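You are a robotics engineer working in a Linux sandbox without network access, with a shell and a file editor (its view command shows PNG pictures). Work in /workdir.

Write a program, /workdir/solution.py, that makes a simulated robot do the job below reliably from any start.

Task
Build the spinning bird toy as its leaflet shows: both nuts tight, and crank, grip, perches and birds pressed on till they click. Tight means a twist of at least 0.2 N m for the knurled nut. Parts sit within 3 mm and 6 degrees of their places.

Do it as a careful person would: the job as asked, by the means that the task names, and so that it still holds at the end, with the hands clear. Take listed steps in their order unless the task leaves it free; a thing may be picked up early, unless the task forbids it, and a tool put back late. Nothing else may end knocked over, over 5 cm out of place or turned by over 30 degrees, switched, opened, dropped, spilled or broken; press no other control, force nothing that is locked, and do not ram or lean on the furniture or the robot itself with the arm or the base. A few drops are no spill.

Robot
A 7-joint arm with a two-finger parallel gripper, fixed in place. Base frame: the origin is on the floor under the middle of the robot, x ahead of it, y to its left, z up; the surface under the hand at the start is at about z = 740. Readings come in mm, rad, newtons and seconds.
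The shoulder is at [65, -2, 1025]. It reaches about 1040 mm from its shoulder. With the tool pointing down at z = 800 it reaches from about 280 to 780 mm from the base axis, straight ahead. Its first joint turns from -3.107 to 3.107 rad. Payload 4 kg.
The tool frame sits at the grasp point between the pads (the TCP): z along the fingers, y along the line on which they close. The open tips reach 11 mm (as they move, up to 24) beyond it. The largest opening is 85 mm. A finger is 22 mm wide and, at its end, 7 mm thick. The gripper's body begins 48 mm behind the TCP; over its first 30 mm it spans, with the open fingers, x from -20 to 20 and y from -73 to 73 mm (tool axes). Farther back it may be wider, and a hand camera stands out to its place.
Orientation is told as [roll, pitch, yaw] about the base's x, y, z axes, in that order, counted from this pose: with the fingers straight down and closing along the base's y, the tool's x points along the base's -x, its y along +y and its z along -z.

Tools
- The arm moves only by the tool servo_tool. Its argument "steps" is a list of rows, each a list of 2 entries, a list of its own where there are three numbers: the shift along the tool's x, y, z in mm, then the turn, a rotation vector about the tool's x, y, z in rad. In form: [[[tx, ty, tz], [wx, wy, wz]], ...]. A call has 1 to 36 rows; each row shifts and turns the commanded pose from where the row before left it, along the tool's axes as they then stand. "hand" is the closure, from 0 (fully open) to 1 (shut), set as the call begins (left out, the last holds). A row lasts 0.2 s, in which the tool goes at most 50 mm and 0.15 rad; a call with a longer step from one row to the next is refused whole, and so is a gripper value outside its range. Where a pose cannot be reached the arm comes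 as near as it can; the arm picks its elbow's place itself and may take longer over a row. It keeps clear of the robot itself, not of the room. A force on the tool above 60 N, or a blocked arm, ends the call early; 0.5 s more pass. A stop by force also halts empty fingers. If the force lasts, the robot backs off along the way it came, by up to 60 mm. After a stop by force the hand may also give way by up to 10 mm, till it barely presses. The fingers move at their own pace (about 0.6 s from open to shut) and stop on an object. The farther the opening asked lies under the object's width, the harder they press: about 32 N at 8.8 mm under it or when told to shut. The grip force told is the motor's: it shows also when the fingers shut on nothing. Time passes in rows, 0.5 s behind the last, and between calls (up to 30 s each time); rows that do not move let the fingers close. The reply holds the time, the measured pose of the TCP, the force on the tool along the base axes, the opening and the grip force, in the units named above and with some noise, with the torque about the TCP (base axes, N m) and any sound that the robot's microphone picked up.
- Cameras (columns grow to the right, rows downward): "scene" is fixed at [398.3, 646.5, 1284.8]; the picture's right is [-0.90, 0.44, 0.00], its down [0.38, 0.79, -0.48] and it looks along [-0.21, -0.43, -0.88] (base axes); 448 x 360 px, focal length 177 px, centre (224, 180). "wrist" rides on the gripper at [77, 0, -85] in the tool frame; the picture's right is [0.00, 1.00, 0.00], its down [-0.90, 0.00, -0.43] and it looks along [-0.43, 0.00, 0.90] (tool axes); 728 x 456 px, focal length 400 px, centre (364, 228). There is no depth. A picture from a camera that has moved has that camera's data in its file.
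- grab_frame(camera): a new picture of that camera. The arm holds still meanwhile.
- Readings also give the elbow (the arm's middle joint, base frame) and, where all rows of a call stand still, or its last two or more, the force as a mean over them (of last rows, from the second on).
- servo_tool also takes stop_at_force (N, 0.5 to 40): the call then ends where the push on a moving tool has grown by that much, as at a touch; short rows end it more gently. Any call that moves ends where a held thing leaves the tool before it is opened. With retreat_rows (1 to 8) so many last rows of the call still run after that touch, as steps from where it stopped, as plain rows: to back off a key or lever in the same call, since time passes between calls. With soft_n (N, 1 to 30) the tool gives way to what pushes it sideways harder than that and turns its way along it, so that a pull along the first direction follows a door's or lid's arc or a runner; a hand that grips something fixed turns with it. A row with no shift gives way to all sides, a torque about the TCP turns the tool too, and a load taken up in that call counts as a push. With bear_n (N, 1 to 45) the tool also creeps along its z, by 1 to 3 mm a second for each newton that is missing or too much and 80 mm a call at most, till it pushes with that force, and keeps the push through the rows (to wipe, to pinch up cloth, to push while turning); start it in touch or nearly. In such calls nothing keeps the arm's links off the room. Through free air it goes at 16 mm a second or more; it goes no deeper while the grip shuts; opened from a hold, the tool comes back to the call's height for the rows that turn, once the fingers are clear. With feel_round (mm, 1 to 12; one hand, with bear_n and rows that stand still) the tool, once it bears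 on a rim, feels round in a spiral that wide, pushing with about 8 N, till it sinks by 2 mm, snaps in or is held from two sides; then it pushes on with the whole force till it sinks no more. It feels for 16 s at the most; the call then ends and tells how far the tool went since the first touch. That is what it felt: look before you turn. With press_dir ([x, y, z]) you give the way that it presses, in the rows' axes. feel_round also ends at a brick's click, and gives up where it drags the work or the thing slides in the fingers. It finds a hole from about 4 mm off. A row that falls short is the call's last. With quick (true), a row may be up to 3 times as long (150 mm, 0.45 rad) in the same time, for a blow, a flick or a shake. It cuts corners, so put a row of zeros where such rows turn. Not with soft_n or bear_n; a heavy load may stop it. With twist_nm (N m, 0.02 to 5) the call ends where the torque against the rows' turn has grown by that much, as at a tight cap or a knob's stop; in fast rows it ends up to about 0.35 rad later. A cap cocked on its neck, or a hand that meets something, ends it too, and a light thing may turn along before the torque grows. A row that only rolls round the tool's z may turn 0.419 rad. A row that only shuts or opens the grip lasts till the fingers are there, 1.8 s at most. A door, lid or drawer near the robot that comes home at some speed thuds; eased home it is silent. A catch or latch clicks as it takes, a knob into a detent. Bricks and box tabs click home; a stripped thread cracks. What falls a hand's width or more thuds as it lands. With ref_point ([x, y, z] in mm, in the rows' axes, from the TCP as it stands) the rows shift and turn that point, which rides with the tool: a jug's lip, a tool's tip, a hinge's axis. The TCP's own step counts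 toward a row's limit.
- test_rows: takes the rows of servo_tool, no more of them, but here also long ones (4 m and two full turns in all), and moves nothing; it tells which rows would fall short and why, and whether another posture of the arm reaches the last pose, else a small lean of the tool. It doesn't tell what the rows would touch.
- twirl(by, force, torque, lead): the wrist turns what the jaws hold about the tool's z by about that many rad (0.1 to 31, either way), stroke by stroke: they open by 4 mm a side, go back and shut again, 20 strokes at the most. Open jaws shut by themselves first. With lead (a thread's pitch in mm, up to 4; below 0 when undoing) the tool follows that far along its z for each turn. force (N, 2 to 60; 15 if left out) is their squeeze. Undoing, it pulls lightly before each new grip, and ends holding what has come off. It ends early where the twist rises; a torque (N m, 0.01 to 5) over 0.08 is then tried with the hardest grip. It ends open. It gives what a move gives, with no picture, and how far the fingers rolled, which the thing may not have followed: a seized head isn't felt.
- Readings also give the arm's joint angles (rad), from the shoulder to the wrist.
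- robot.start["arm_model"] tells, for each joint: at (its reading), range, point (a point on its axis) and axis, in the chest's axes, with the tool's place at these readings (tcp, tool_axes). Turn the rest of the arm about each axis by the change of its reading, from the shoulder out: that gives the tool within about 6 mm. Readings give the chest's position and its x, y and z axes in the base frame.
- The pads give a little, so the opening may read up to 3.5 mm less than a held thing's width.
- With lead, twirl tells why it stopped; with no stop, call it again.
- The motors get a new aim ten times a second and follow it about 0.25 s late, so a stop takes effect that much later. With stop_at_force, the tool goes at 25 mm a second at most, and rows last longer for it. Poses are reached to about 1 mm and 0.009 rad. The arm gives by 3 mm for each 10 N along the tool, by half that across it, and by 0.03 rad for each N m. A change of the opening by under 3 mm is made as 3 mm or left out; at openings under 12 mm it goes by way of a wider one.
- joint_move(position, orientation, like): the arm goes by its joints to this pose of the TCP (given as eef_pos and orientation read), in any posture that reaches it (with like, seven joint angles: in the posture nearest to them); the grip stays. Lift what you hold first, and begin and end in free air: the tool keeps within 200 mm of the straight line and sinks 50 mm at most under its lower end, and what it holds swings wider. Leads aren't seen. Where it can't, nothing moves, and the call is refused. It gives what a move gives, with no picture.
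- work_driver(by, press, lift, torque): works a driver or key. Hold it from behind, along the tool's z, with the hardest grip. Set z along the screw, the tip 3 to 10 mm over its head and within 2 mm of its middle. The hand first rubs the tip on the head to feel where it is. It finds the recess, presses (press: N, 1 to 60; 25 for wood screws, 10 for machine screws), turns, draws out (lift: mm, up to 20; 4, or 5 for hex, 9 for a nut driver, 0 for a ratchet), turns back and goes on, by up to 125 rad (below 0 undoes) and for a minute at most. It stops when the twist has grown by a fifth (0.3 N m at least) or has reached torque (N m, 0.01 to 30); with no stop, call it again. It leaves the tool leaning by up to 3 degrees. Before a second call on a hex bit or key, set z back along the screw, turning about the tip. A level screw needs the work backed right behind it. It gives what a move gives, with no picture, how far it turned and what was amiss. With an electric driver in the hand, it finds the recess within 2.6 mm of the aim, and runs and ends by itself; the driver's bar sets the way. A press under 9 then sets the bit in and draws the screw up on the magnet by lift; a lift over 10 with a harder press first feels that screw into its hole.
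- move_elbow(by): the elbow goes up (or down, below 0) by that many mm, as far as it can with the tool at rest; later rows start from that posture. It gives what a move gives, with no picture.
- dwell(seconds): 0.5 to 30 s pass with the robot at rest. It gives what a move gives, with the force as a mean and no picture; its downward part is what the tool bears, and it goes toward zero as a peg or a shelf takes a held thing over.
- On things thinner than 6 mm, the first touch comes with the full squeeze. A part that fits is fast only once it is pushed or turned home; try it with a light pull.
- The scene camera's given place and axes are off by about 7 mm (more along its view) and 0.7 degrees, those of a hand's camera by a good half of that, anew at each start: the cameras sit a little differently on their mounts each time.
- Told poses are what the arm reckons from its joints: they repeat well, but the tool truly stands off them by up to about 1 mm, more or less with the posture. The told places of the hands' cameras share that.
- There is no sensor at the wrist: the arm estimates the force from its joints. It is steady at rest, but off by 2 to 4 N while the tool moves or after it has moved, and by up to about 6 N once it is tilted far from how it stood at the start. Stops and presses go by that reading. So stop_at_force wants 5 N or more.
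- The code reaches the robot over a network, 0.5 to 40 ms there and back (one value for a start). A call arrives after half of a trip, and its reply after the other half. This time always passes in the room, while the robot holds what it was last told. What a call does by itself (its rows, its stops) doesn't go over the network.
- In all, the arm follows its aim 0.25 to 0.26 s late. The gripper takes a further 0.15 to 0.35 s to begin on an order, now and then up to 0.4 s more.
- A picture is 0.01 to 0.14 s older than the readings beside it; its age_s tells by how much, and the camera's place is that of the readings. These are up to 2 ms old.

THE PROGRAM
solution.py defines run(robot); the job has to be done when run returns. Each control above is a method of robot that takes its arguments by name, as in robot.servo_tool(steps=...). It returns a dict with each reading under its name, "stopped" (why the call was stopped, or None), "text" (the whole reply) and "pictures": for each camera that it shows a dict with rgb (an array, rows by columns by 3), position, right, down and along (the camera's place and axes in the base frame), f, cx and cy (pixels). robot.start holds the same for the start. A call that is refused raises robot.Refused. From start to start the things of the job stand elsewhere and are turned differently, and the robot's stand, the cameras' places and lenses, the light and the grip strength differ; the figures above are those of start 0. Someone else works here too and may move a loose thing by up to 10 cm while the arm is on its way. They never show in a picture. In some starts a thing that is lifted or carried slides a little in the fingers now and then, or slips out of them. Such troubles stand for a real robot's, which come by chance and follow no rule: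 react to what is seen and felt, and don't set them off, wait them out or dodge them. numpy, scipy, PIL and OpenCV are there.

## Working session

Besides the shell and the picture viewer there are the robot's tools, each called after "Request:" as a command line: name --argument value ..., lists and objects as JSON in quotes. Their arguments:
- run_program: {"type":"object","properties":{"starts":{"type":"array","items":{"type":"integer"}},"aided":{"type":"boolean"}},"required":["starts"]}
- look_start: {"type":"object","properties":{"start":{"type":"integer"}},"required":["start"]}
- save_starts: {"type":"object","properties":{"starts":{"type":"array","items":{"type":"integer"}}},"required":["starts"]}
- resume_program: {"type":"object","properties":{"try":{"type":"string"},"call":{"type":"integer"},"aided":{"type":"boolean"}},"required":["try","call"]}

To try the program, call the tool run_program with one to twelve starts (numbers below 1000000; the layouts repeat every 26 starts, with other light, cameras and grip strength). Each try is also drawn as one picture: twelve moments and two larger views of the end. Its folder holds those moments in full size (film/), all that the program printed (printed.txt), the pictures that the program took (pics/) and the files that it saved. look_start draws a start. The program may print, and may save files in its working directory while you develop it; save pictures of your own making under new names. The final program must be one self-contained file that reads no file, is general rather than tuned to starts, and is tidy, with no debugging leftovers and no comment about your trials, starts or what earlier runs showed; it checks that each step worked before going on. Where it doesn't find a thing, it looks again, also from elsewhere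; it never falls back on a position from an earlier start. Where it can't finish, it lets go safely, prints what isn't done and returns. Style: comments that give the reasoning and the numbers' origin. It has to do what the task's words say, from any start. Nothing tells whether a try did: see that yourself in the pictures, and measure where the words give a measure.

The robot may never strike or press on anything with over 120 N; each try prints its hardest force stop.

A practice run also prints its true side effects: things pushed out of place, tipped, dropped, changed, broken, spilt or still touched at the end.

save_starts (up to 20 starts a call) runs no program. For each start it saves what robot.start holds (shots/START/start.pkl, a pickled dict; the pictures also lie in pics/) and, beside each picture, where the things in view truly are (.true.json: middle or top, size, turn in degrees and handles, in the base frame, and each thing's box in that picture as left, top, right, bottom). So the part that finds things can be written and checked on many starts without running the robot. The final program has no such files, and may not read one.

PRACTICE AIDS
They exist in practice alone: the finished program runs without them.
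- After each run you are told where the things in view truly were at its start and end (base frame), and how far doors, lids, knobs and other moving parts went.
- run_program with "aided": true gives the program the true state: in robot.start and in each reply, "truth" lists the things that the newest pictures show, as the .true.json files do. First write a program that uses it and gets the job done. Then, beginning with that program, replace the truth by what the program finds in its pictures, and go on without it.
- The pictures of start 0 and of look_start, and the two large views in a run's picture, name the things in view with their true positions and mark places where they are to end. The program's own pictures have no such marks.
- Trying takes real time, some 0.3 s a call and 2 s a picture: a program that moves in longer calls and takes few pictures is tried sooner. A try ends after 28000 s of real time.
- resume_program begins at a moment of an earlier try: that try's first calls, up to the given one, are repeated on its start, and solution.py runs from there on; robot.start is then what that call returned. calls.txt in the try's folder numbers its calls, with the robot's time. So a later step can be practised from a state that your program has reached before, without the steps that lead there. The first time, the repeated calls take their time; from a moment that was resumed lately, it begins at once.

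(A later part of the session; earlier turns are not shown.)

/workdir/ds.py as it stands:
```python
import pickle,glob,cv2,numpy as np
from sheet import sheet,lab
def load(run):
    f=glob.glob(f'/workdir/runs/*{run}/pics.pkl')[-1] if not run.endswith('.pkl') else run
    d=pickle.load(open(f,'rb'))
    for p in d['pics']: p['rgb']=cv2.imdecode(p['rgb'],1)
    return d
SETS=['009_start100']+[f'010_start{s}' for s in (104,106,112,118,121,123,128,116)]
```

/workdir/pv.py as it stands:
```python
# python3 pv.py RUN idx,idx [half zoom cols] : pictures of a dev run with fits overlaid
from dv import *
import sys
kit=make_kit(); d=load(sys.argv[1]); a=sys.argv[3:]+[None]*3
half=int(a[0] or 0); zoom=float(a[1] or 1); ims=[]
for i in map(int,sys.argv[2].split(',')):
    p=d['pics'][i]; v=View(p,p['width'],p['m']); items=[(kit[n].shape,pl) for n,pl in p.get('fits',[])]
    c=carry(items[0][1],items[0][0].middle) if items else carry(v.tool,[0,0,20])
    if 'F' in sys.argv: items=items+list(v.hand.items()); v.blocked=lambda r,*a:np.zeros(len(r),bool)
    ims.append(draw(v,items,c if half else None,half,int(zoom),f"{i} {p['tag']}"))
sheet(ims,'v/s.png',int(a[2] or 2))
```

Request:
run_program --starts '[131,132,133,134,135,136,137,138,139,140,144,149]'

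```text
start 131: the program ran to its end; ended at 1573 s after 748 calls; force stops 0; side effects: none; picture: runs/019_start131/film.png
truly, at the start (base frame, mm): toy base middle [430.0, 359.0, 778.0], turned -46.0 degrees; green gear middle [165.0, 609.0, 768.0], turned -77.0 degrees; red gear middle [145.0, 432.0, 768.0], turned 143.0 degrees; yellow gear middle [289.0, 742.0, 758.0], turned -94.0 degrees; blue gear middle [329.0, 630.0, 768.0], turned -166.0 degrees; gear bridge middle [337.0, 269.0, 761.0], turned -46.0 degrees; knurled nut middle [247.0, 474.0, 757.0], turned -173.0 degrees; knurled nut middle [273.0, 411.0, 757.0], turned -12.0 degrees; green crank middle [653.0, 291.0, 758.0], turned -43.0 degrees; red perch middle [623.0, 254.0, 805.0], turned -46.0 degrees; red bird middle [576.0, 149.0, 759.0], turned -56.0 degrees; yellow perch middle [569.0, 201.0, 787.0], turned -46.0 degrees; yellow bird middle [492.0, 420.0, 759.0], turned -101.0 degrees; blue perch middle [608.0, 32.0, 757.0], turned 78.0 degrees; blue bird middle [648.0, 117.0, 759.0], turned -170.0 degrees; grey work board middle [398.0, 328.0, 751.0], turned -46.0 degrees
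truly, at the end (base frame, mm): toy base middle [430.0, 359.0, 778.0], turned -46.0 degrees; green gear middle [375.0, 415.0, 790.0], turned -92.0 degrees; red gear middle [416.0, 374.0, 790.0], turned -150.0 degrees; gear bridge middle [430.0, 359.0, 789.0], turned -46.0 degrees; knurled nut middle [517.0, 268.0, 800.0], turned 132.0 degrees; knurled nut middle [342.0, 450.0, 800.0], turned -51.0 degrees; green crank middle [385.0, 424.0, 815.0], turned 44.0 degrees; crank grip middle [396.0, 434.0, 832.0], turned -94.0 degrees; red perch middle [416.0, 374.0, 854.0], turned -19.0 degrees; red bird middle [419.0, 377.0, 915.0], turned -137.0 degrees; yellow perch middle [449.0, 339.0, 837.0], turned -26.0 degrees; yellow bird middle [452.0, 342.0, 880.0], turned -137.0 degrees; blue bird middle [486.0, 306.0, 845.0], turned -152.0 degrees; grey work board middle [398.0, 328.0, 751.0], turned -46.0 degrees; bird toy leaflet middle [596.0, 652.0, 873.0], turned -43.0 degrees
done

start 132: the program ran to its end; ended at 2106 s after 1238 calls; force stops 0; side effects: none; picture: runs/019_start132/film.png
truly, at the start (base frame, mm): toy base middle [703.0, 246.0, 776.0], turned -130.0 degrees; green gear middle [239.0, 400.0, 768.0], turned 106.0 degrees; red gear middle [483.0, 361.0, 768.0], turned -100.0 degrees; yellow gear middle [431.0, 598.0, 768.0], turned -129.0 degrees; blue gear middle [327.0, 523.0, 768.0], turned -86.0 degrees; gear bridge middle [549.0, 139.0, 761.0], turned -45.0 degrees; knurled nut middle [552.0, 502.0, 751.0], turned 130.0 degrees; knurled nut middle [538.0, 554.0, 747.0], turned 37.0 degrees; green crank middle [445.0, 124.0, 757.0], turned 57.0 degrees; red perch middle [835.0, 128.0, 805.0], turned -45.0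 degrees; red bird middle [631.0, -78.0, 751.0], turned -31.0 degrees; yellow perch middle [782.0, 75.0, 787.0], turned -45.0 degrees; blue bird middle [557.0, 66.0, 759.0], turned -51.0 degrees
truly, at the end (base frame, mm): toy base middle [635.0, 282.0, 778.0], turned -70.0 degrees; gear bridge middle [635.0, 282.0, 789.0], turned -70.0 degrees; knurled nut middle [552.0, 502.0, 751.0], turned 127.0 degrees; green crank middle [444.0, 123.0, 756.0], turned 58.0 degrees; blue bird middle [557.0, 66.0, 759.0], turned -51.0 degrees
Trouble('the second nut is nowhere to be seen')

start 133: the program ran to its end; ended at 1292 s after 686 calls; force stops 0; side effects: none; picture: runs/019_start133/film.png
truly, at the start (base frame, mm): toy base middle [649.0, 274.0, 778.0], turned 143.0 degrees; green gear middle [180.0, 461.0, 768.0], turned 145.0 degrees; red gear middle [416.0, 343.0, 768.0], turned 129.0 degrees; yellow gear middle [332.0, 445.0, 768.0], turned 68.0 degrees; blue gear middle [402.0, 559.0, 768.0], turned -133.0 degrees; gear bridge middle [479.0, 174.0, 761.0], turned -48.0 degrees; knurled nut middle [479.0, 407.0, 757.0], turned 132.0 degrees; knurled nut middle [543.0, 503.0, 747.0], turned -35.0 degrees; green crank middle [672.0, -157.0, 758.0], turned 142.0 degrees; crank grip middle [870.0, -11.0, 758.0], turned -144.0 degrees; red perch middle [764.0, 149.0, 805.0], turned -48.0 degrees; red bird middle [658.0, 69.0, 759.0], turned 176.0 degrees; yellow perch middle [708.0, 99.0, 787.0], turned -48.0 degrees; yellow bird middle [820.0, 160.0, 759.0], turned -101.0 degrees; blue perch middle [627.0, 109.0, 757.0], turned -164.0 degrees; blue bird middle [584.0, 133.0, 759.0], turned 173.0 degrees
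truly, at the end (base frame, mm): toy base middle [620.0, 279.0, 778.0], turned 128.0 degrees; green gear middle [669.0, 218.0, 790.0], turned 82.0 degrees; red gear middle [634.0, 263.0, 790.0], turned 26.0 degrees; yellow gear middle [603.0, 301.0, 790.0], turned -22.0 degrees; blue gear middle [573.0, 340.0, 790.0], turned 173.0 degrees; gear bridge middle [620.0, 279.0, 789.0], turned 129.0 degrees; knurled nut middle [699.0, 181.0, 800.0], turned 168.0 degrees; knurled nut middle [542.0, 378.0, 800.0], turned 138.0 degrees; green crank middle [656.0, 220.0, 815.0], turned 172.0 degrees; crank grip middle [641.0, 222.0, 832.0], turned 135.0 degrees; red perch middle [634.0, 263.0, 854.0], turned -33.0 degrees; red bird middle [631.0, 261.0, 915.0], turned 38.0 degrees; yellow perch middle [603.0, 301.0, 837.0], turned -19.0 degrees; yellow bird middle [600.0, 299.0, 880.0], turned 38.0 degrees; blue bird middle [570.0, 337.0, 845.0], turned 38.0 degrees; grey work board middle [542.0, 231.0, 751.0], turned -48.0 degrees
done

start 134: the program ran to its end; ended at 860 s after 377 calls; force stops 0; side effects: birds grip is still touched; picture: runs/019_start134/film.png
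truly, at the start (base frame, mm): toy base middle [554.0, 324.0, 778.0], turned 153.0 degrees; green gear middle [363.0, 449.0, 768.0], turned 105.0 degrees; red gear middle [248.0, 322.0, 768.0], turned -57.0 degrees; yellow gear middle [222.0, 562.0, 768.0], turned -125.0 degrees; blue gear middle [408.0, 600.0, 764.0], turned -129.0 degrees; gear bridge middle [442.0, 186.0, 761.0], turned -44.0 degrees; knurled nut middle [390.0, 303.0, 757.0], turned -91.0 degrees; green crank middle [781.0, -7.0, 758.0], turned 98.0 degrees; red perch middle [729.0, 179.0, 805.0], turned -44.0 degrees; red bird middle [586.0, 15.0, 759.0], turned 14.0 degrees; yellow perch middle [676.0, 125.0, 787.0], turned -44.0 degrees; yellow bird middle [823.0, 120.0, 759.0], turned -104.0 degrees; blue bird middle [866.0, 39.0, 759.0], turned -57.0 degrees; grey work board middle [502.0, 247.0, 751.0], turned -44.0 degrees
truly, at the end (base frame, mm): toy base middle [554.0, 324.0, 778.0], turned 153.0 degrees; green gear middle [624.0, 288.0, 790.0], turned 62.0 degrees; gear bridge middle [554.0, 324.0, 789.0], turned 153.0 degrees; crank grip middle [639.0, 56.0, 1021.0], turned 102.0 degrees; red perch middle [729.0, 179.0, 805.0], turned -44.0 degrees; red bird middle [586.0, 14.0, 759.0], turned 14.0 degrees; yellow perch middle [676.0, 125.0, 787.0], turned -44.0 degrees; yellow bird middle [823.0, 120.0, 759.0], turned -104.0 degrees; blue perch middle [663.0, 91.0, 757.0], turned 15.0 degrees; blue bird middle [865.0, 39.0, 759.0], turned -57.0 degrees; grey work board middle [502.0, 247.0, 751.0], turned -44.0 degrees
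Trouble('there is no way to put the grip down')

start 135: the program ran to its end; ended at 1217 s after 668 calls; force stops 0; side effects: none; picture: runs/019_start135/film.png
truly, at the start (base frame, mm): toy base middle [603.0, -204.0, 778.0], turned 74.0 degrees; green gear middle [354.0, 29.0, 768.0], turned -140.0 degrees; red gear middle [672.0, 182.0, 758.0], turned 152.0 degrees; yellow gear middle [402.0, 255.0, 765.0], turned -120.0 degrees; blue gear middle [466.0, 1.0, 768.0], turned -146.0 degrees; gear bridge middle [386.0, -190.0, 761.0], turned -90.0 degrees; knurled nut middle [663.0, -14.0, 747.0], turned 94.0 degrees; knurled nut middle [339.0, -89.0, 757.0], turned 25.0 degrees; green crank middle [475.0, -338.0, 758.0], turned 124.0 degrees; crank grip middle [487.0, -285.0, 758.0], turned 64.0 degrees; red perch middle [581.0, -400.0, 805.0], turned -90.0 degrees; yellow perch middle [506.0, -400.0, 787.0], turned -90.0 degrees; grey work board middle [471.0, -190.0, 751.0], turned -90.0 degrees; bird toy leaflet middle [808.0, -150.0, 873.0], turned -93.0 degrees
truly, at the end (base frame, mm): toy base middle [603.0, -204.0, 778.0], turned 74.0 degrees; green gear middle [581.0, -279.0, 790.0], turned -174.0 degrees; red gear middle [597.0, -224.0, 790.0], turned 59.0 degrees; yellow gear middle [611.0, -177.0, 790.0], turned 132.0 degrees; blue gear middle [625.0, -130.0, 790.0], turned 121.0 degrees; gear bridge middle [603.0, -204.0, 789.0], turned 74.0 degrees; knurled nut middle [638.0, -83.0, 800.0], turned 51.0 degrees; green crank middle [572.0, -270.0, 815.0], turned 133.0 degrees; crank grip middle [562.0, -259.0, 832.0], turned 121.0 degrees; red perch middle [597.0, -224.0, 854.0], turned -26.0 degrees; red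 bird middle [594.0, -223.0, 915.0], turned -17.0 degrees; yellow perch middle [611.0, -177.0, 837.0], turned -57.0 degrees; yellow bird middle [607.0, -176.0, 880.0], turned -17.0 degrees; blue bird middle [621.0, -129.0, 845.0], turned -16.0 degrees; grey work board middle [471.0, -190.0, 751.0], turned -90.0 degrees; bird toy leaflet middle [808.0, -150.0, 873.0], turned -93.0 degrees
done

start 136: the program ran to its end; ended at 1249 s after 683 calls; force stops 0; side effects: none; picture: runs/019_start136/film.png
truly, at the start (base frame, mm): toy base middle [562.0, 426.0, 778.0], turned -42.0 degrees; green gear middle [186.0, 631.0, 765.0], turned -134.0 degrees; red gear middle [318.0, 531.0, 768.0], turned 134.0 degrees; blue gear middle [377.0, 456.0, 768.0], turned -67.0 degrees; gear bridge middle [427.0, 242.0, 761.0], turned -46.0 degrees; green crank middle [301.0, 272.0, 758.0], turned -17.0 degrees; crank grip middle [492.0, 92.0, 758.0], turned 66.0 degrees; red perch middle [713.0, 225.0, 805.0], turned -46.0 degrees; red bird middle [821.0, 128.0, 759.0], turned 124.0 degrees; yellow perch middle [659.0, 173.0, 787.0], turned -46.0 degrees; yellow bird middle [824.0, 62.0, 759.0], turned -6.0 degrees; blue bird middle [692.0, 287.0, 759.0], turned 157.0 degrees; grey work board middle [489.0, 301.0, 751.0], turned -46.0 degrees
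truly, at the end (base frame, mm): toy base middle [562.0, 426.0, 778.0], turned -42.0 degrees; green gear middle [504.0, 477.0, 790.0], turned -174.0 degrees; red gear middle [546.0, 439.0, 790.0], turned 33.0 degrees; yellow gear middle [582.0, 407.0, 790.0], turned -161.0 degrees; blue gear middle [619.0, 375.0, 790.0], turned -150.0 degrees; gear bridge middle [562.0, 426.0, 789.0], turned -41.0 degrees; knurled nut middle [467.0, 509.0, 800.0], turned 44.0 degrees; green crank middle [493.0, 470.0, 815.0], turned -144.0 degrees; crank grip middle [481.0, 461.0, 832.0], turned -102.0 degrees; red perch middle [546.0, 439.0, 854.0], turned -26.0 degrees; red bird middle [544.0, 436.0, 915.0], turned 65.0 degrees; yellow perch middle [582.0, 407.0, 837.0], turned -30.0 degrees; yellow bird middle [586.0, 408.0, 880.0], turned -162.0 degrees; blue bird middle [622.0, 376.0, 845.0], turned -160.0 degrees; grey work board middle [489.0, 301.0, 751.0], turned -46.0 degrees; bird toy leaflet middle [772.0, 528.0, 873.0], turned -41.0 degrees
done

start 137: the program ran to its end; ended at 1044 s after 492 calls; force stops 0; side effects: birds grip is still touched; picture: runs/019_start137/film.png
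truly, at the start (base frame, mm): toy base middle [541.0, 337.0, 778.0], turned -46.0 degrees; green gear middle [195.0, 630.0, 765.0], turned 103.0 degrees; red gear middle [314.0, 562.0, 768.0], turned 130.0 degrees; yellow gear middle [464.0, 533.0, 768.0], turned -28.0 degrees; blue gear middle [125.0, 519.0, 768.0], turned 162.0 degrees; gear bridge middle [447.0, 247.0, 761.0], turned -46.0 degrees; knurled nut middle [308.0, 410.0, 757.0], turned -60.0 degrees; knurled nut middle [322.0, 667.0, 757.0], turned -95.0 degrees; green crank middle [800.0, 12.0, 758.0], turned 41.0 degrees; red perch middle [733.0, 230.0, 805.0], turned -46.0 degrees; red bird middle [667.0, 138.0, 759.0], turned -46.0 degrees; yellow perch middle [679.0, 178.0, 787.0], turned -46.0 degrees; yellow bird middle [670.0, 357.0, 759.0], turned -42.0 degrees; blue perch middle [758.0, 210.0, 757.0], turned -55.0 degrees; blue bird middle [646.0, 59.0, 759.0], turned 74.0 degrees; grey work board middle [509.0, 306.0, 751.0], turned -46.0 degrees
truly, at the end (base frame, mm): toy base middle [541.0, 336.0, 778.0], turned -46.0 degrees; green gear middle [487.0, 393.0, 790.0], turned 43.0 degrees; red gear middle [527.0, 352.0, 790.0], turned 29.0 degrees; yellow gear middle [560.0, 317.0, 790.0], turned -106.0 degrees; blue gear middle [594.0, 281.0, 790.0], turned 59.0 degrees; gear bridge middle [541.0, 338.0, 789.0], turned -46.0 degrees; knurled nut middle [628.0, 245.0, 800.0], turned -96.0 degrees; green crank middle [497.0, 402.0, 815.0], turned 43.0 degrees; crank grip middle [500.0, 401.0, 1028.0], turned -77.0 degrees; red perch middle [733.0, 230.0, 805.0], turned -46.0 degrees; red bird middle [667.0, 137.0, 759.0], turned -46.0 degrees; yellow perch middle [679.0, 178.0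, 787.0], turned -46.0 degrees; yellow bird middle [670.0, 357.0, 759.0], turned -42.0 degrees; blue perch middle [759.0, 211.0, 757.0], turned 33.0 degrees; blue bird middle [646.0, 59.0, 759.0], turned 74.0 degrees; grey work board middle [509.0, 306.0, 751.0], turned -46.0 degrees
Trouble('there is no way to put the grip down')

start 138: the program ran to its end; ended at 1251 s after 593 calls; force stops 0; side effects: none; picture: runs/019_start138/film.png
truly, at the start (base frame, mm): toy base middle [675.0, 334.0, 778.0], turned -72.0 degrees; green gear middle [248.0, 487.0, 768.0], turned -165.0 degrees; red gear middle [329.0, 341.0, 768.0], turned 50.0 degrees; yellow gear middle [492.0, 588.0, 764.0], turned 104.0 degrees; blue gear middle [395.0, 389.0, 768.0], turned -122.0 degrees; gear bridge middle [497.0, 195.0, 761.0], turned -45.0 degrees; knurled nut middle [464.0, 348.0, 757.0], turned -113.0 degrees; green crank middle [593.0, 183.0, 758.0], turned -146.0 degrees; crank grip middle [839.0, 120.0, 758.0], turned 39.0 degrees; red perch middle [784.0, 184.0, 805.0], turned -45.0 degrees; red bird middle [654.0, -86.0, 756.0], turned 146.0 degrees; yellow perch middle [730.0, 131.0, 787.0], turned -45.0 degrees; yellow bird middle [585.0, 33.0, 759.0], turned 151.0 degrees; blue perch middle [738.0, -83.0, 757.0], turned 35.0 degrees; blue bird middle [727.0, -26.0, 759.0], turned -69.0 degrees; grey work board middle [558.0, 255.0, 751.0], turned -45.0 degrees
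truly, at the end (base frame, mm): toy base middle [558.0, 382.0, 778.0], turned -57.0 degrees; green gear middle [515.0, 446.0, 790.0], turned 167.0 degrees; red gear middle [547.0, 399.0, 790.0], turned 138.0 degrees; yellow gear middle [574.0, 358.0, 790.0], turned 98.0 degrees; blue gear middle [601.0, 317.0, 790.0], turned 160.0 degrees; gear bridge middle [559.0, 382.0, 789.0], turned -57.0 degrees; knurled nut middle [489.0, 487.0, 800.0], turned -149.0 degrees; green crank middle [525.0, 455.0, 815.0], turned 39.0 degrees; crank grip middle [623.0, 537.0, 748.0], turned 16.0 degrees; red perch middle [783.0, 184.0, 805.0], turned -45.0 degrees; bird toy leaflet middle [842.0, 476.0, 873.0], turned -44.0 degrees; grey work board middle [557.0, 255.0, 751.0], turned -45.0 degrees
Trouble('there is no room to work with the grip')

start 139: the program ran to its end; ended at 1492 s after 731 calls; force stops 0; side effects: none; picture: runs/019_start139/film.png
truly, at the start (base frame, mm): toy base middle [535.0, 337.0, 778.0], turned -45.0 degrees; green gear middle [133.0, 516.0, 768.0], turned -63.0 degrees; red gear middle [313.0, 398.0, 768.0], turned -142.0 degrees; yellow gear middle [274.0, 667.0, 768.0], turned -76.0 degrees; blue gear middle [306.0, 528.0, 768.0], turned -97.0 degrees; gear bridge middle [443.0, 245.0, 761.0], turned -45.0 degrees; knurled nut middle [426.0, 643.0, 747.0], turned -139.0 degrees; knurled nut middle [503.0, 498.0, 757.0], turned 56.0 degrees; green crank middle [741.0, 290.0, 758.0], turned -150.0 degrees; red perch middle [729.0, 234.0, 805.0], turned -45.0 degrees; yellow perch middle [676.0, 181.0, 787.0], turned -45.0 degrees
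truly, at the end (base frame, mm): toy base middle [534.0, 336.0, 778.0], turned -45.0 degrees; green gear middle [478.0, 391.0, 790.0], turned -152.0 degrees; red gear middle [519.0, 351.0, 790.0], turned -157.0 degrees; gear bridge middle [534.0, 336.0, 789.0], turned -45.0 degrees; knurled nut middle [444.0, 425.0, 800.0], turned 30.0 degrees; green crank middle [491.0, 387.0, 815.0], turned -18.0 degrees; crank grip middle [354.0, 453.0, 758.0], turned -14.0 degrees; grey work board middle [503.0, 305.0, 751.0], turned -45.0 degrees
Trouble('the arm stopped short (stopped in row 19: the held thing left the tool; the commanded pose is now the measured one)')

start 140: the program ran to its end; ended at 2374 s after 920 calls; force stops 0; side effects: birds crank is still touched; picture: runs/019_start140/film.png
truly, at the start (base frame, mm): toy base middle [570.0, 374.0, 778.0], turned -48.0 degrees; green gear middle [520.0, 644.0, 765.0], turned -163.0 degrees; red gear middle [281.0, 429.0, 768.0], turned 70.0 degrees; yellow gear middle [318.0, 667.0, 768.0], turned -158.0 degrees; blue gear middle [383.0, 477.0, 768.0], turned -50.0 degrees; gear bridge middle [474.0, 287.0, 761.0], turned -48.0 degrees; knurled nut middle [291.0, 580.0, 757.0], turned 26.0 degrees; knurled nut middle [521.0, 541.0, 757.0], turned 56.0 degrees; green crank middle [797.0, 315.0, 753.0], turned 123.0 degrees; crank grip middle [694.0, 178.0, 758.0], turned 14.0 degrees; red perch middle [759.0, 262.0, 805.0], turned -48.0 degrees; red bird middle [825.0, 106.0, 759.0], turned 118.0 degrees; yellow perch middle [704.0, 211.0, 787.0], turned -48.0 degrees; yellow bird middle [742.0, 36.0, 759.0], turned 144.0 degrees; blue perch middle [607.0, 442.0, 757.0], turned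 79.0 degrees; blue bird middle [650.0, 402.0, 759.0], turned 96.0 degrees
truly, at the end (base frame, mm): toy base middle [570.0, 374.0, 778.0], turned -48.0 degrees; green gear middle [518.0, 432.0, 790.0], turned -160.0 degrees; red gear middle [556.0, 390.0, 790.0], turned -3.0 degrees; yellow gear middle [589.0, 354.0, 790.0], turned -168.0 degrees; blue gear middle [622.0, 318.0, 790.0], turned -152.0 degrees; gear bridge middle [570.0, 375.0, 789.0], turned -48.0 degrees; knurled nut middle [485.0, 468.0, 800.0], turned -22.0 degrees; knurled nut middle [655.0, 281.0, 800.0], turned 12.0 degrees; green crank middle [194.0, 548.0, 839.0], turned -65.0 degrees; crank grip middle [694.0, 178.0, 758.0], turned 14.0 degrees; red perch middle [264.0, 471.0, 758.0], turned 135.0 degrees; red bird middle [825.0, 106.0, 759.0], turned 118.0 degrees; yellow perch middle [704.0, 211.0, 787.0], turned -48.0 degrees; yellow bird middle [742.0, 36.0, 759.0], turned 144.0 degrees; blue perch middle [607.0, 442.0, 757.0], turned 79.0 degrees; blue bird middle [651.0, 402.0, 759.0], turned 96.0 degrees
Trouble('there is no way to put the crank down')

start 144: the program ran to its end; ended at 2548 s after 571 calls; force stops 0; side effects: none; picture: runs/019_start144/film.png
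truly, at the start (base frame, mm): toy base middle [597.0, 301.0, 778.0], turned -36.0 degrees; green gear middle [155.0, 507.0, 768.0], turned 63.0 degrees; red gear middle [267.0, 418.0, 768.0], turned 136.0 degrees; yellow gear middle [419.0, 405.0, 768.0], turned 55.0 degrees; blue gear middle [567.0, 539.0, 758.0], turned 102.0 degrees; gear bridge middle [465.0, 230.0, 761.0], turned -47.0 degrees; knurled nut middle [346.0, 608.0, 757.0], turned -129.0 degrees; knurled nut middle [282.0, 659.0, 751.0], turned 99.0 degrees; green crank middle [494.0, 57.0, 751.0], turned -54.0 degrees; crank grip middle [541.0, 224.0, 758.0], turned 100.0 degrees; red perch middle [751.0, 209.0, 805.0], turned -47.0 degrees; red bird middle [764.0, 1.0, 759.0], turned -74.0 degrees; yellow perch middle [696.0, 158.0, 787.0], turned -47.0 degrees; yellow bird middle [817.0, 239.0, 751.0], turned 138.0 degrees; blue perch middle [648.0, 66.0, 757.0], turned 40.0 degrees; blue bird middle [900.0, 142.0, 755.0], turned 96.0 degrees
truly, at the end (base frame, mm): toy base middle [598.0, 301.0, 778.0], turned -35.0 degrees; green gear middle [535.0, 346.0, 790.0], turned 10.0 degrees; red gear middle [581.0, 313.0, 790.0], turned 70.0 degrees; yellow gear middle [620.0, 285.0, 790.0], turned 24.0 degrees; blue gear middle [660.0, 256.0, 790.0], turned 69.0 degrees; gear bridge middle [598.0, 301.0, 789.0], turned -36.0 degrees; knurled nut middle [496.0, 374.0, 800.0], turned -173.0 degrees; knurled nut middle [701.0, 227.0, 800.0], turned 139.0 degrees; green crank middle [495.0, 57.0, 748.0], turned -49.0 degrees; crank grip middle [541.0, 224.0, 758.0], turned 100.0 degrees; red perch middle [230.0, 514.0, 758.0], turned 3.0 degrees; red bird middle [763.0, 1.0, 759.0], turned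 -74.0 degrees; yellow perch middle [341.0, 492.0, 787.0], turned -31.0 degrees; yellow bird middle [819.0, 240.0, 751.0], turned 136.0 degrees; blue perch middle [648.0, 65.0, 758.0], turned 40.0 degrees; blue bird middle [904.0, 142.0, 751.0], turned 89.0 degrees
Trouble('there is no room to work with the second nut')

start 149: the program ran to its end; ended at 1315 s after 697 calls; force stops 0; side effects: none; picture: runs/019_start149/film.png
truly, at the start (base frame, mm): toy base middle [622.0, 266.0, 776.0], turned -99.0 degrees; green gear middle [168.0, 469.0, 768.0], turned -128.0 degrees; red gear middle [285.0, 384.0, 768.0], turned -57.0 degrees; yellow gear middle [537.0, 436.0, 768.0], turned 104.0 degrees; blue gear middle [282.0, 504.0, 768.0], turned -27.0 degrees; gear bridge middle [451.0, 177.0, 761.0], turned -44.0 degrees; knurled nut middle [498.0, 494.0, 749.0], turned 23.0 degrees; green crank middle [629.0, -6.0, 758.0], turned -30.0 degrees; crank grip middle [816.0, 25.0, 758.0], turned -118.0 degrees; red perch middle [737.0, 172.0, 805.0], turned -44.0 degrees; red bird middle [696.0, 66.0, 759.0], turned -137.0 degrees; yellow perch middle [685.0, 118.0, 787.0], turned -44.0 degrees; yellow bird middle [838.0, 109.0, 759.0], turned 51.0 degrees; blue perch middle [760.0, 140.0, 757.0], turned -114.0 degrees; blue bird middle [746.0, -86.0, 759.0], turned 175.0 degrees; grey work board middle [509.0, 238.0, 751.0], turned -44.0 degrees
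truly, at the end (base frame, mm): toy base middle [541.0, 271.0, 778.0], turned -39.0 degrees; green gear middle [480.0, 320.0, 790.0], turned -174.0 degrees; red gear middle [525.0, 284.0, 790.0], turned -144.0 degrees; yellow gear middle [563.0, 253.0, 790.0], turned 52.0 degrees; blue gear middle [601.0, 223.0, 790.0], turned -116.0 degrees; gear bridge middle [541.0, 271.0, 789.0], turned -39.0 degrees; knurled nut middle [444.0, 350.0, 800.0], turned -164.0 degrees; knurled nut middle [639.0, 191.0, 800.0], turned -15.0 degrees; green crank middle [491.0, 327.0, 815.0], turned 36.0 degrees; crank grip middle [503.0, 336.0, 832.0], turned 128.0 degrees; red perch middle [525.0, 284.0, 854.0], turned -36.0 degrees; red bird middle [521.0, 282.0, 915.0], turned 35.0 degrees; yellow perch middle [563.0, 253.0, 837.0], turned -54.0 degrees; yellow bird middle [566.0, 255.0, 880.0], turned -160.0 degrees; blue perch middle [601.0, 223.0, 819.0], turned 171.0 degrees; blue bird middle [605.0, 224.0, 845.0], turned -161.0 degrees
done
```

```bash
cd /workdir; for s in 134 137; do echo "== $s"; sed -n '/CHECKPOINT grip/,$p' runs/019_start$s/log.txt | grep -vE "candidate|press pos|^  " | cut -c1-175 | head -24; done
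```

```text
== 134
CHECKPOINT grip 814.6 cpu 137
827 measure grip q0.75 at [639  57 758] d [-20.6  -4.3   0.7] [ -44.7   93.1 -132.5] tilt 91.7 pics [92, 93] 
827 plan grip 5 []
827 awkward grip 3
843 pregrasp grip q0.86 at [639  57 758] d [0.2 0.1 0. ] [-164.6  -37.    -0.1] tilt 89.9 pics [94] 
846 closed grip 24.0 [0.29 0.01] [ 0.1 -1.6 -0.1]
846 hold grip q0.84 at [639  57 758] d [ 0.1  0.3 -0.1] [-0.2  0.2  0.3] tilt 89.9 pics [95] 
848 hold grip q0.87 at [639  57 785] d [ 0.2  0.1 -0.3] [-0.1  0.4  0.1] tilt 89.8 pics [96] 
848 TROUBLE there is no way to put the grip down None
849 TROUBLE there is no way to the grip's place None
851 hold grip q0.91 at [639  57 837] d [ 0.2  0.1 -0.3] [-0.1  0.3 -0. ] tilt 89.7 pics [97] 
851 TROUBLE there is no way to put the grip down None
852 hold grip q0.93 at [639  57 863] d [ 0.1  0.1 -0.2] [-0.1  0.2  0. ] tilt 89.6 pics [98] 
852 TROUBLE there is no way to put the grip down None
854 hold grip q0.95 at [639  57 890] d [ 0.1 -0.  -0.1] [-0.   0.1  0. ] tilt 89.6 pics [99] 
854 TROUBLE there is no way to put the grip down None
856 hold grip q0.96 at [639  57 916] d [ 0.1 -0.  -0.1] [-0.   0.1  0. ] tilt 89.6 pics [100] 
856 TROUBLE there is no way to put the grip down None
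857 hold grip q0.95 at [638  57 942] d [ 0.1  0.  -0.1] [-0.   0.1  0. ] tilt 89.5 pics [101] 
857 TROUBLE there is no way to put the grip down None
Traceback (most recent call last):
<run_path>.Trouble: there is no way to put the grip down
858 hold grip q0.96 at [639  57 968] d [ 0.1 -0.  -0.1] [-0.   0.1 -0. ] tilt 89.5 pics [102] 
While getting clear: there is no way to put the grip down.
== 137
CHECKPOINT grip 819.2 cpu 146
825 measure grip q0.81 at [730  93 757] d [-1.9  1.6 -8.4] [  5.2 -26.4  -0.8] tilt 89.4 pics [92, 93] 
825 plan grip 9 []
838 pregrasp grip q0.84 at [730  93 758] d [ 0.1  0.2 -0. ] [-109.8  -27.1    0. ] tilt 90.0 pics [94] 
841 closed grip 15.6 [0.54 0.  ] [-3.1  2.1  0.9]
841 hold grip q0.73 at [730  94 757] d [ 0.  -0.6 -1.3] [-0.  -6.3  0.1] tilt 96.3 pics [95] tight 0.55 loose 0.73 SLID
843 hold grip q0.94 at [730  94 783] d [-0.   0.1  0.1] [-0.   0.2  0.1] tilt 96.1 pics [96] 
849 hold grip q0.92 at [204 481 778] d [0. 0. 0.] [-0.   0.2  0. ] tilt 89.7 pics [97] 
859 measure grip q0.93 at [205 481 758] d [ 0.3  0.3 -0.1] [ 0.4 -2.8 -0.1] tilt 92.4 pics [98, 99] 
859 plan grip 9 [(3.6, 34, [0.68, -0.18, -0.71])]
870 pregrasp grip q0.81 at [205 482 758] d [0.4 0.1 0.1] [172.7 -46.4  -0.1] tilt 89.9 pics [100] 
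873 closed grip 15.2 [0.39 0.01] [-2.1  0.4  0.4]
873 hold grip q0.84 at [206 482 758] d [ 0.4 -0.1  0.2] [-0. -0.  0.] tilt 89.7 pics [101] 
874 hold grip q0.84 at [206 482 784] d [ 0.  -0.1  0.1] [-0. -0.  0.] tilt 89.7 pics [102] 
880 hold grip q0.89 at [507 411 849] d [ 3.   0.2 -5.1] [-0.  27.9  0. ] tilt 27.9 pics [103] tight 0.00 loose 0.89 SLID
880 parent crank q0.84 at [496 402 814] d [-0.1  0.1 -0.1] [-0.   0.   0.6] tilt 0.5 pics [103] 
880 TROUBLE there is no way to the grip's place None
882 TROUBLE there is no way to the grip's place None
884 hold grip q0.88 at [507 412 901] d [ 0. -0. -0.] [0.  0.2 0. ] tilt 28.2 pics [104] 
888 hold grip q0.81 at [205 482 778] d [ 0.1 -0.  -0. ] [-0.   0.4  0. ] tilt 90.4 pics [105] 
897 measure grip q0.94 at [201 477 758] d [-3.8 -3.3 -4.2] [-0.7 -2.8  0.8] tilt 89.9 pics [106, 107] 
897 plan grip 9 []
909 pregrasp grip q0.84 at [200 477 758] d [-0.6  0.   0.2] [ 0.6  2.8 -0.2] tilt 89.9 pics [108] 
912 closed grip 15.6 [0.87 0.  ] [-2.   0.2 -0.4]
```

```bash
cd /workdir && for s in 138 139; do echo "== $s"; sed -n '/CHECKPOINT grip/,$p' runs/019_start$s/log.txt | grep -vE "candidate|press pos|^  " | cut -c1-175 | head -36; done
```

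```text
== 138
CHECKPOINT grip 823.8 cpu 120
833 measure grip q0.77 at [839 122 757] d [ 2.9  2.6 -5.8] [9.4 5.5 3.2] tilt 89.9 pics [101, 102] 
833 plan grip 9 []
833 awkward grip 3
857 pregrasp grip q0.87 at [839 122 758] d [ 0.1 -0.2 -0. ] [-0.  -0.   0.1] tilt 90.0 pics [103] 
861 closed grip 0.0 [8.68 0.02] [0.8 0.  6.1]
861 TROUBLE the fingers missed the grip None
870 measure grip q0.86 at [840 125 758] d [ 5.1 13.5 -0.6] [12.6 -3.2 55.3] tilt 88.2 pics [104, 105] 
870 plan grip 9 []
870 awkward grip 3
885 pregrasp grip q0.90 at [840 125 758] d [ 0.2 -0.   0.1] [-0.   0.1  0. ] tilt 89.9 pics [106] 
889 closed grip 24.4 [0.17 0.  ] [ 1.1  0.8 -1.1]
889 hold grip q0.31 at [840 125 758] d [0.1 0.1 0. ] [ 0.  0. -0.] tilt 90.1 pics [107] tight 0.31 loose 0.36
890 hold grip q0.29 at [840 125 783] d [0.1 0.1 0.1] [-0.   0.2  0. ] tilt 90.2 pics [108] tight 0.29 loose 0.38
897 hold grip q0.30 at [233 466 779] d [0.4 0.1 0.3] [-0.1  0.8  0.1] tilt 90.4 pics [109] tight 0.30 loose 0.32
906 measure grip q0.83 at [237 468 758] d [ 3.8 -1.6 -0.6] [ -0.2   1.8 -14.5] tilt 88.3 pics [110, 111] 
906 plan grip 9 [(2.7, 34, [0.68, 0.19, -0.71])]
917 pregrasp grip q0.90 at [237 468 758] d [0.1 0.1 0. ] [-0.5 -0.1  0. ] tilt 90.0 pics [112] 
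920 closed grip 15.6 [0.51 0.  ] [ 0.5  0.3 -2. ]
920 hold grip q0.83 at [237 467 758] d [-0.1  0.3 -0.2] [ 0.  -0.3 -0.1] tilt 89.9 pics [113] 
921 hold grip q0.88 at [238 468 781] d [-3.1 -0.2  3.3] [ 0. -7.  0.] tilt 82.9 pics [114] tight 0.72 loose 0.88 SLID
927 hold grip q0.74 at [528 472 848] d [-0.1  0.2 -0.1] [-0.1 -0.4 -0. ] tilt 0.3 pics [115] tight 0.74 loose 0.85
927 parent crank q0.75 at [521 458 814] d [-0.3 -0.6  0.1] [ 0.  -0.  -0.8] tilt 0.3 pics [115] 
931 down pos [ 0.5  0.7 10.9] F [-0.5  1.   0.4] w 15.2 stopped in row 4: the force on the tool changed by as much a []
948 feel pos [ 7.2 -0.1  8.4] F [0.6 2.5 6.4] w 15.6  ['the tool went since the first touch: [6.5, -0.7, -1.9]']
951 hold grip q0.61 at [527 472 848] d [-0.2  0.1 -0.1] [-0.1 -0.1  0. ] tilt 0.4 pics [116] tight 0.61 loose 0.74
951 parent crank q0.27 at [521 458 814] d [-0.1 -0.1  0. ] [ 0.  -0.  -0.2] tilt 0.3 pics [116] 
951 parent base q0.87 at [558 382 777] d [0.5 0.  0.1] [ 0.1  0.  -0. ] tilt 0.3 pics [116] 
956 down pos [0.9 0.9 9. ] F [0.5 0.3 1. ] w 15.6 stopped in row 4: the force on the tool changed by as much a []
968 feel pos [ 0.9  7.9 -2.6] F [-0.5 -0.3  0.2] w 15.6 stopped in row 3: it sank and bears again, or is held from t ['the tool went since the first touch: [0.4, 6.2, -10.9]']
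982 inspect grip q0.08 at [529 472 829] d [ 0.  -0.  -2.7] [0.  0.  0.9] tilt 0.3 pics [117, 118] 
982 TROUBLE the grip is not on its pin None
988 measure grip q0.67 at [507 477 818] d [-30.8   1.1   5.1] [102.7  97.2  68.7] tilt 123.4 pics [119, 120] 
988 plan grip 9 []
988 awkward grip 3
1020 pregrasp grip q0.11 at [507 477 818] d [ 0.  0. -0.] [ 0. -0.  0.] tilt 123.4 pics [121] 
== 139
CHECKPOINT grip 837.9 cpu 146
843 measure grip q0.73 at [378 166 752] d [-2.   2.  -0.1] [  1.4  -1.1 -12.2] tilt 178.2 pics [96, 97] 
843 plan grip 9 []
843 awkward grip 3
861 pregrasp grip q0.79 at [378 166 752] d [ 0.2 -0.1  0.1] [ 0.  -0.1  0. ] tilt 179.9 pics [98] 
864 closed grip 16.0 [0.66 0.  ] [-0.3  1.9 -0.3]
864 hold grip q0.81 at [378 167 752] d [0.4 0.2 0.2] [ 0.1  0.3 -0. ] tilt 179.7 pics [99] 
866 hold grip q0.96 at [379 167 778] d [ 0.  0. -0.] [ 0.   0.2 -0. ] tilt 179.5 pics [100] 
869 hold grip q0.96 at [223 472 785] d [ 0. -0. -0.] [ 0.1  0.1 -0. ] tilt 179.5 pics [101] 
877 measure grip q0.74 at [223 470 762] d [-0.4 -0.8 -3. ] [ 1.  -0.4  2.2] tilt 179.2 pics [102, 103] 
877 plan grip 9 []
877 awkward grip 3
891 pregrasp grip q0.80 at [224 471 762] d [ 0.1  0.1 -0. ] [ 0.1 -0.1 -0. ] tilt 179.8 pics [104] 
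894 closed grip 16.0 [0.92 0.  ] [-1.   1.1  0.4]
894 hold grip q0.89 at [224 471 762] d [0.5 0.2 0.4] [ 0.1  0.9 -0. ] tilt 179.0 pics [105] 
895 hold grip q0.97 at [224 471 788] d [-0.   0.1 -0. ] [ 0.1  0.3 -0. ] tilt 178.7 pics [106] 
897 hold grip q0.96 at [224 471 785] d [-0.  0. -0.] [ 0.   0.1 -0. ] tilt 179.6 pics [107] 
905 measure grip q0.77 at [223 471 766] d [ -0.5   0.2 -22.4] [-173.3  -45.8   -1. ] tilt 0.8 pics [108, 109] 
905 plan grip 9 [(0.6, 34, [-0.0, -0.0, -1.0])]
916 pregrasp grip q0.81 at [223 471 766] d [ 0.2  0.  -0. ] [ 0.1  0.  60. ] tilt 0.1 pics [110] 
919 closed grip 16.0 [0.46 0.01] [-1.4  1.   0.2]
919 hold grip q0.86 at [224 471 765] d [0.5 0.2 0.1] [-0.   0.9  0. ] tilt 1.2 pics [111] 
921 hold grip q0.90 at [224 471 792] d [-0.   0.1 -0. ] [-0.1 -0.1  0. ] tilt 1.2 pics [112] 
924 hold grip q0.98 at [498 410 848] d [0.1 0.  0.1] [ 0. -0.  0.] tilt 0.6 pics [113] 
924 parent crank q0.00 at [488 399 814] d [0. 0. 0.] [0. 0. 0.] tilt 0.8 pics [113] 
924 parent base q0.93 at [535 336 777] d [0.4 0.6 0. ] [0.  0.1 0.1] tilt 0.7 pics [113] 
926 down pos [ 0.6  0.5 13.5] F [0.1 2.9 1.6] w 16.0 stopped in row 4: the force on the tool changed by as much a []
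943 feel pos [ 0.8  1.4 13.1] F [3.1 3.6 8.1] w 14.7  ['the tool went since the first touch: [-0.5, 0.1, -0.1]']
945 hold grip q0.98 at [496 410 845] d [ 0.3 -0.   0.2] [ 0.  0. -0.] tilt 0.7 pics [114] 
945 parent crank q0.00 at [488 399 814] d [0. 0. 0.] [0. 0. 0.] tilt 0.8 pics [114] 
945 parent base q0.94 at [535 336 777] d [0.3 0.6 0. ] [0.  0.1 0.1] tilt 0.7 pics [114] 
949 down pos [ 0.9  0.5 12.9] F [0.2 2.3 1.4] w 14.7 stopped in row 4: the force on the tool changed by as much a []
962 feel pos [-3.4 -2.4  2.9] F [-1.3 -0.4  2.5] w 14.7 stopped in row 3: it sank and bears again, or is held from t ['the tool went since the first touch: [-5.2, -3.1, -9.7]'
977 inspect grip q0.16 at [498 411 831] d [-0.   0.1 -0.6] [ 0.  -0.  -0.2] tilt 0.8 pics [115, 116] 
977 TROUBLE the grip is not on its pin None
984 measure grip q0.46 at [463 413 807] d [-34.4   8.6 -21.9] [ 24.3 -22.5  64.2] tilt 32.1 pics [117, 118] 
```

```bash
cd /workdir && cat dv.py | head -30; python3 pv.py 019_start138 103,107,112,113,114,115 70 3 6; cp v/s.png v/a.png; python3 pv.py 019_start139 102,104,108,109,110,113 70 3 6; cp v/s.png v/b.png; python3 pv.py 019_start137 94,95,96,101,102,103 70 3 6; python3 -c "
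import cv2,numpy as np
a=[cv2.imread(f'/workdir/v/{n}.png') for n in 'abs']; cv2.imwrite('/workdir/v/s.png',cv2.resize(np.vstack(a),None,fx=0.75,fy=0.75,interpolation=cv2.INTER_AREA))"
```

```text
from toy import *
from ds import *
np.set_printoptions(precision=2,suppress=True,linewidth=190)
def draw(view,items,centre=None,half=60,zoom=3,txt=''):
    im=np.clip(view.rgb[:,:,::-1],0,255).astype(np.uint8)
    if centre is None: x0=y0=0
    else:
        c=view.project(np.array(centre,float)); x0,y0=(np.clip(c,half,view.size-half)-half).astype(int); im=im[y0:y0+2*half,x0:x0+2*half]
    im=cv2.resize(im,None,fx=zoom,fy=zoom,interpolation=cv2.INTER_CUBIC)
    for sh,pl in items:
        p,n,c=outline(sh,pl,view)
        for q in view.project(carry(pl,p)):
            x,y=((q-[x0,y0]+0.5)*zoom-0.5).round().astype(int)
            if 0<=x<im.shape[1] and 0<=y<im.shape[0]: im[y:y+1+(zoom>2),x:x+1+(zoom>2)]=(255,0,255)
    cv2.putText(im,txt,(2,12),0,0.42,(0,255,255),1)
    return im
```

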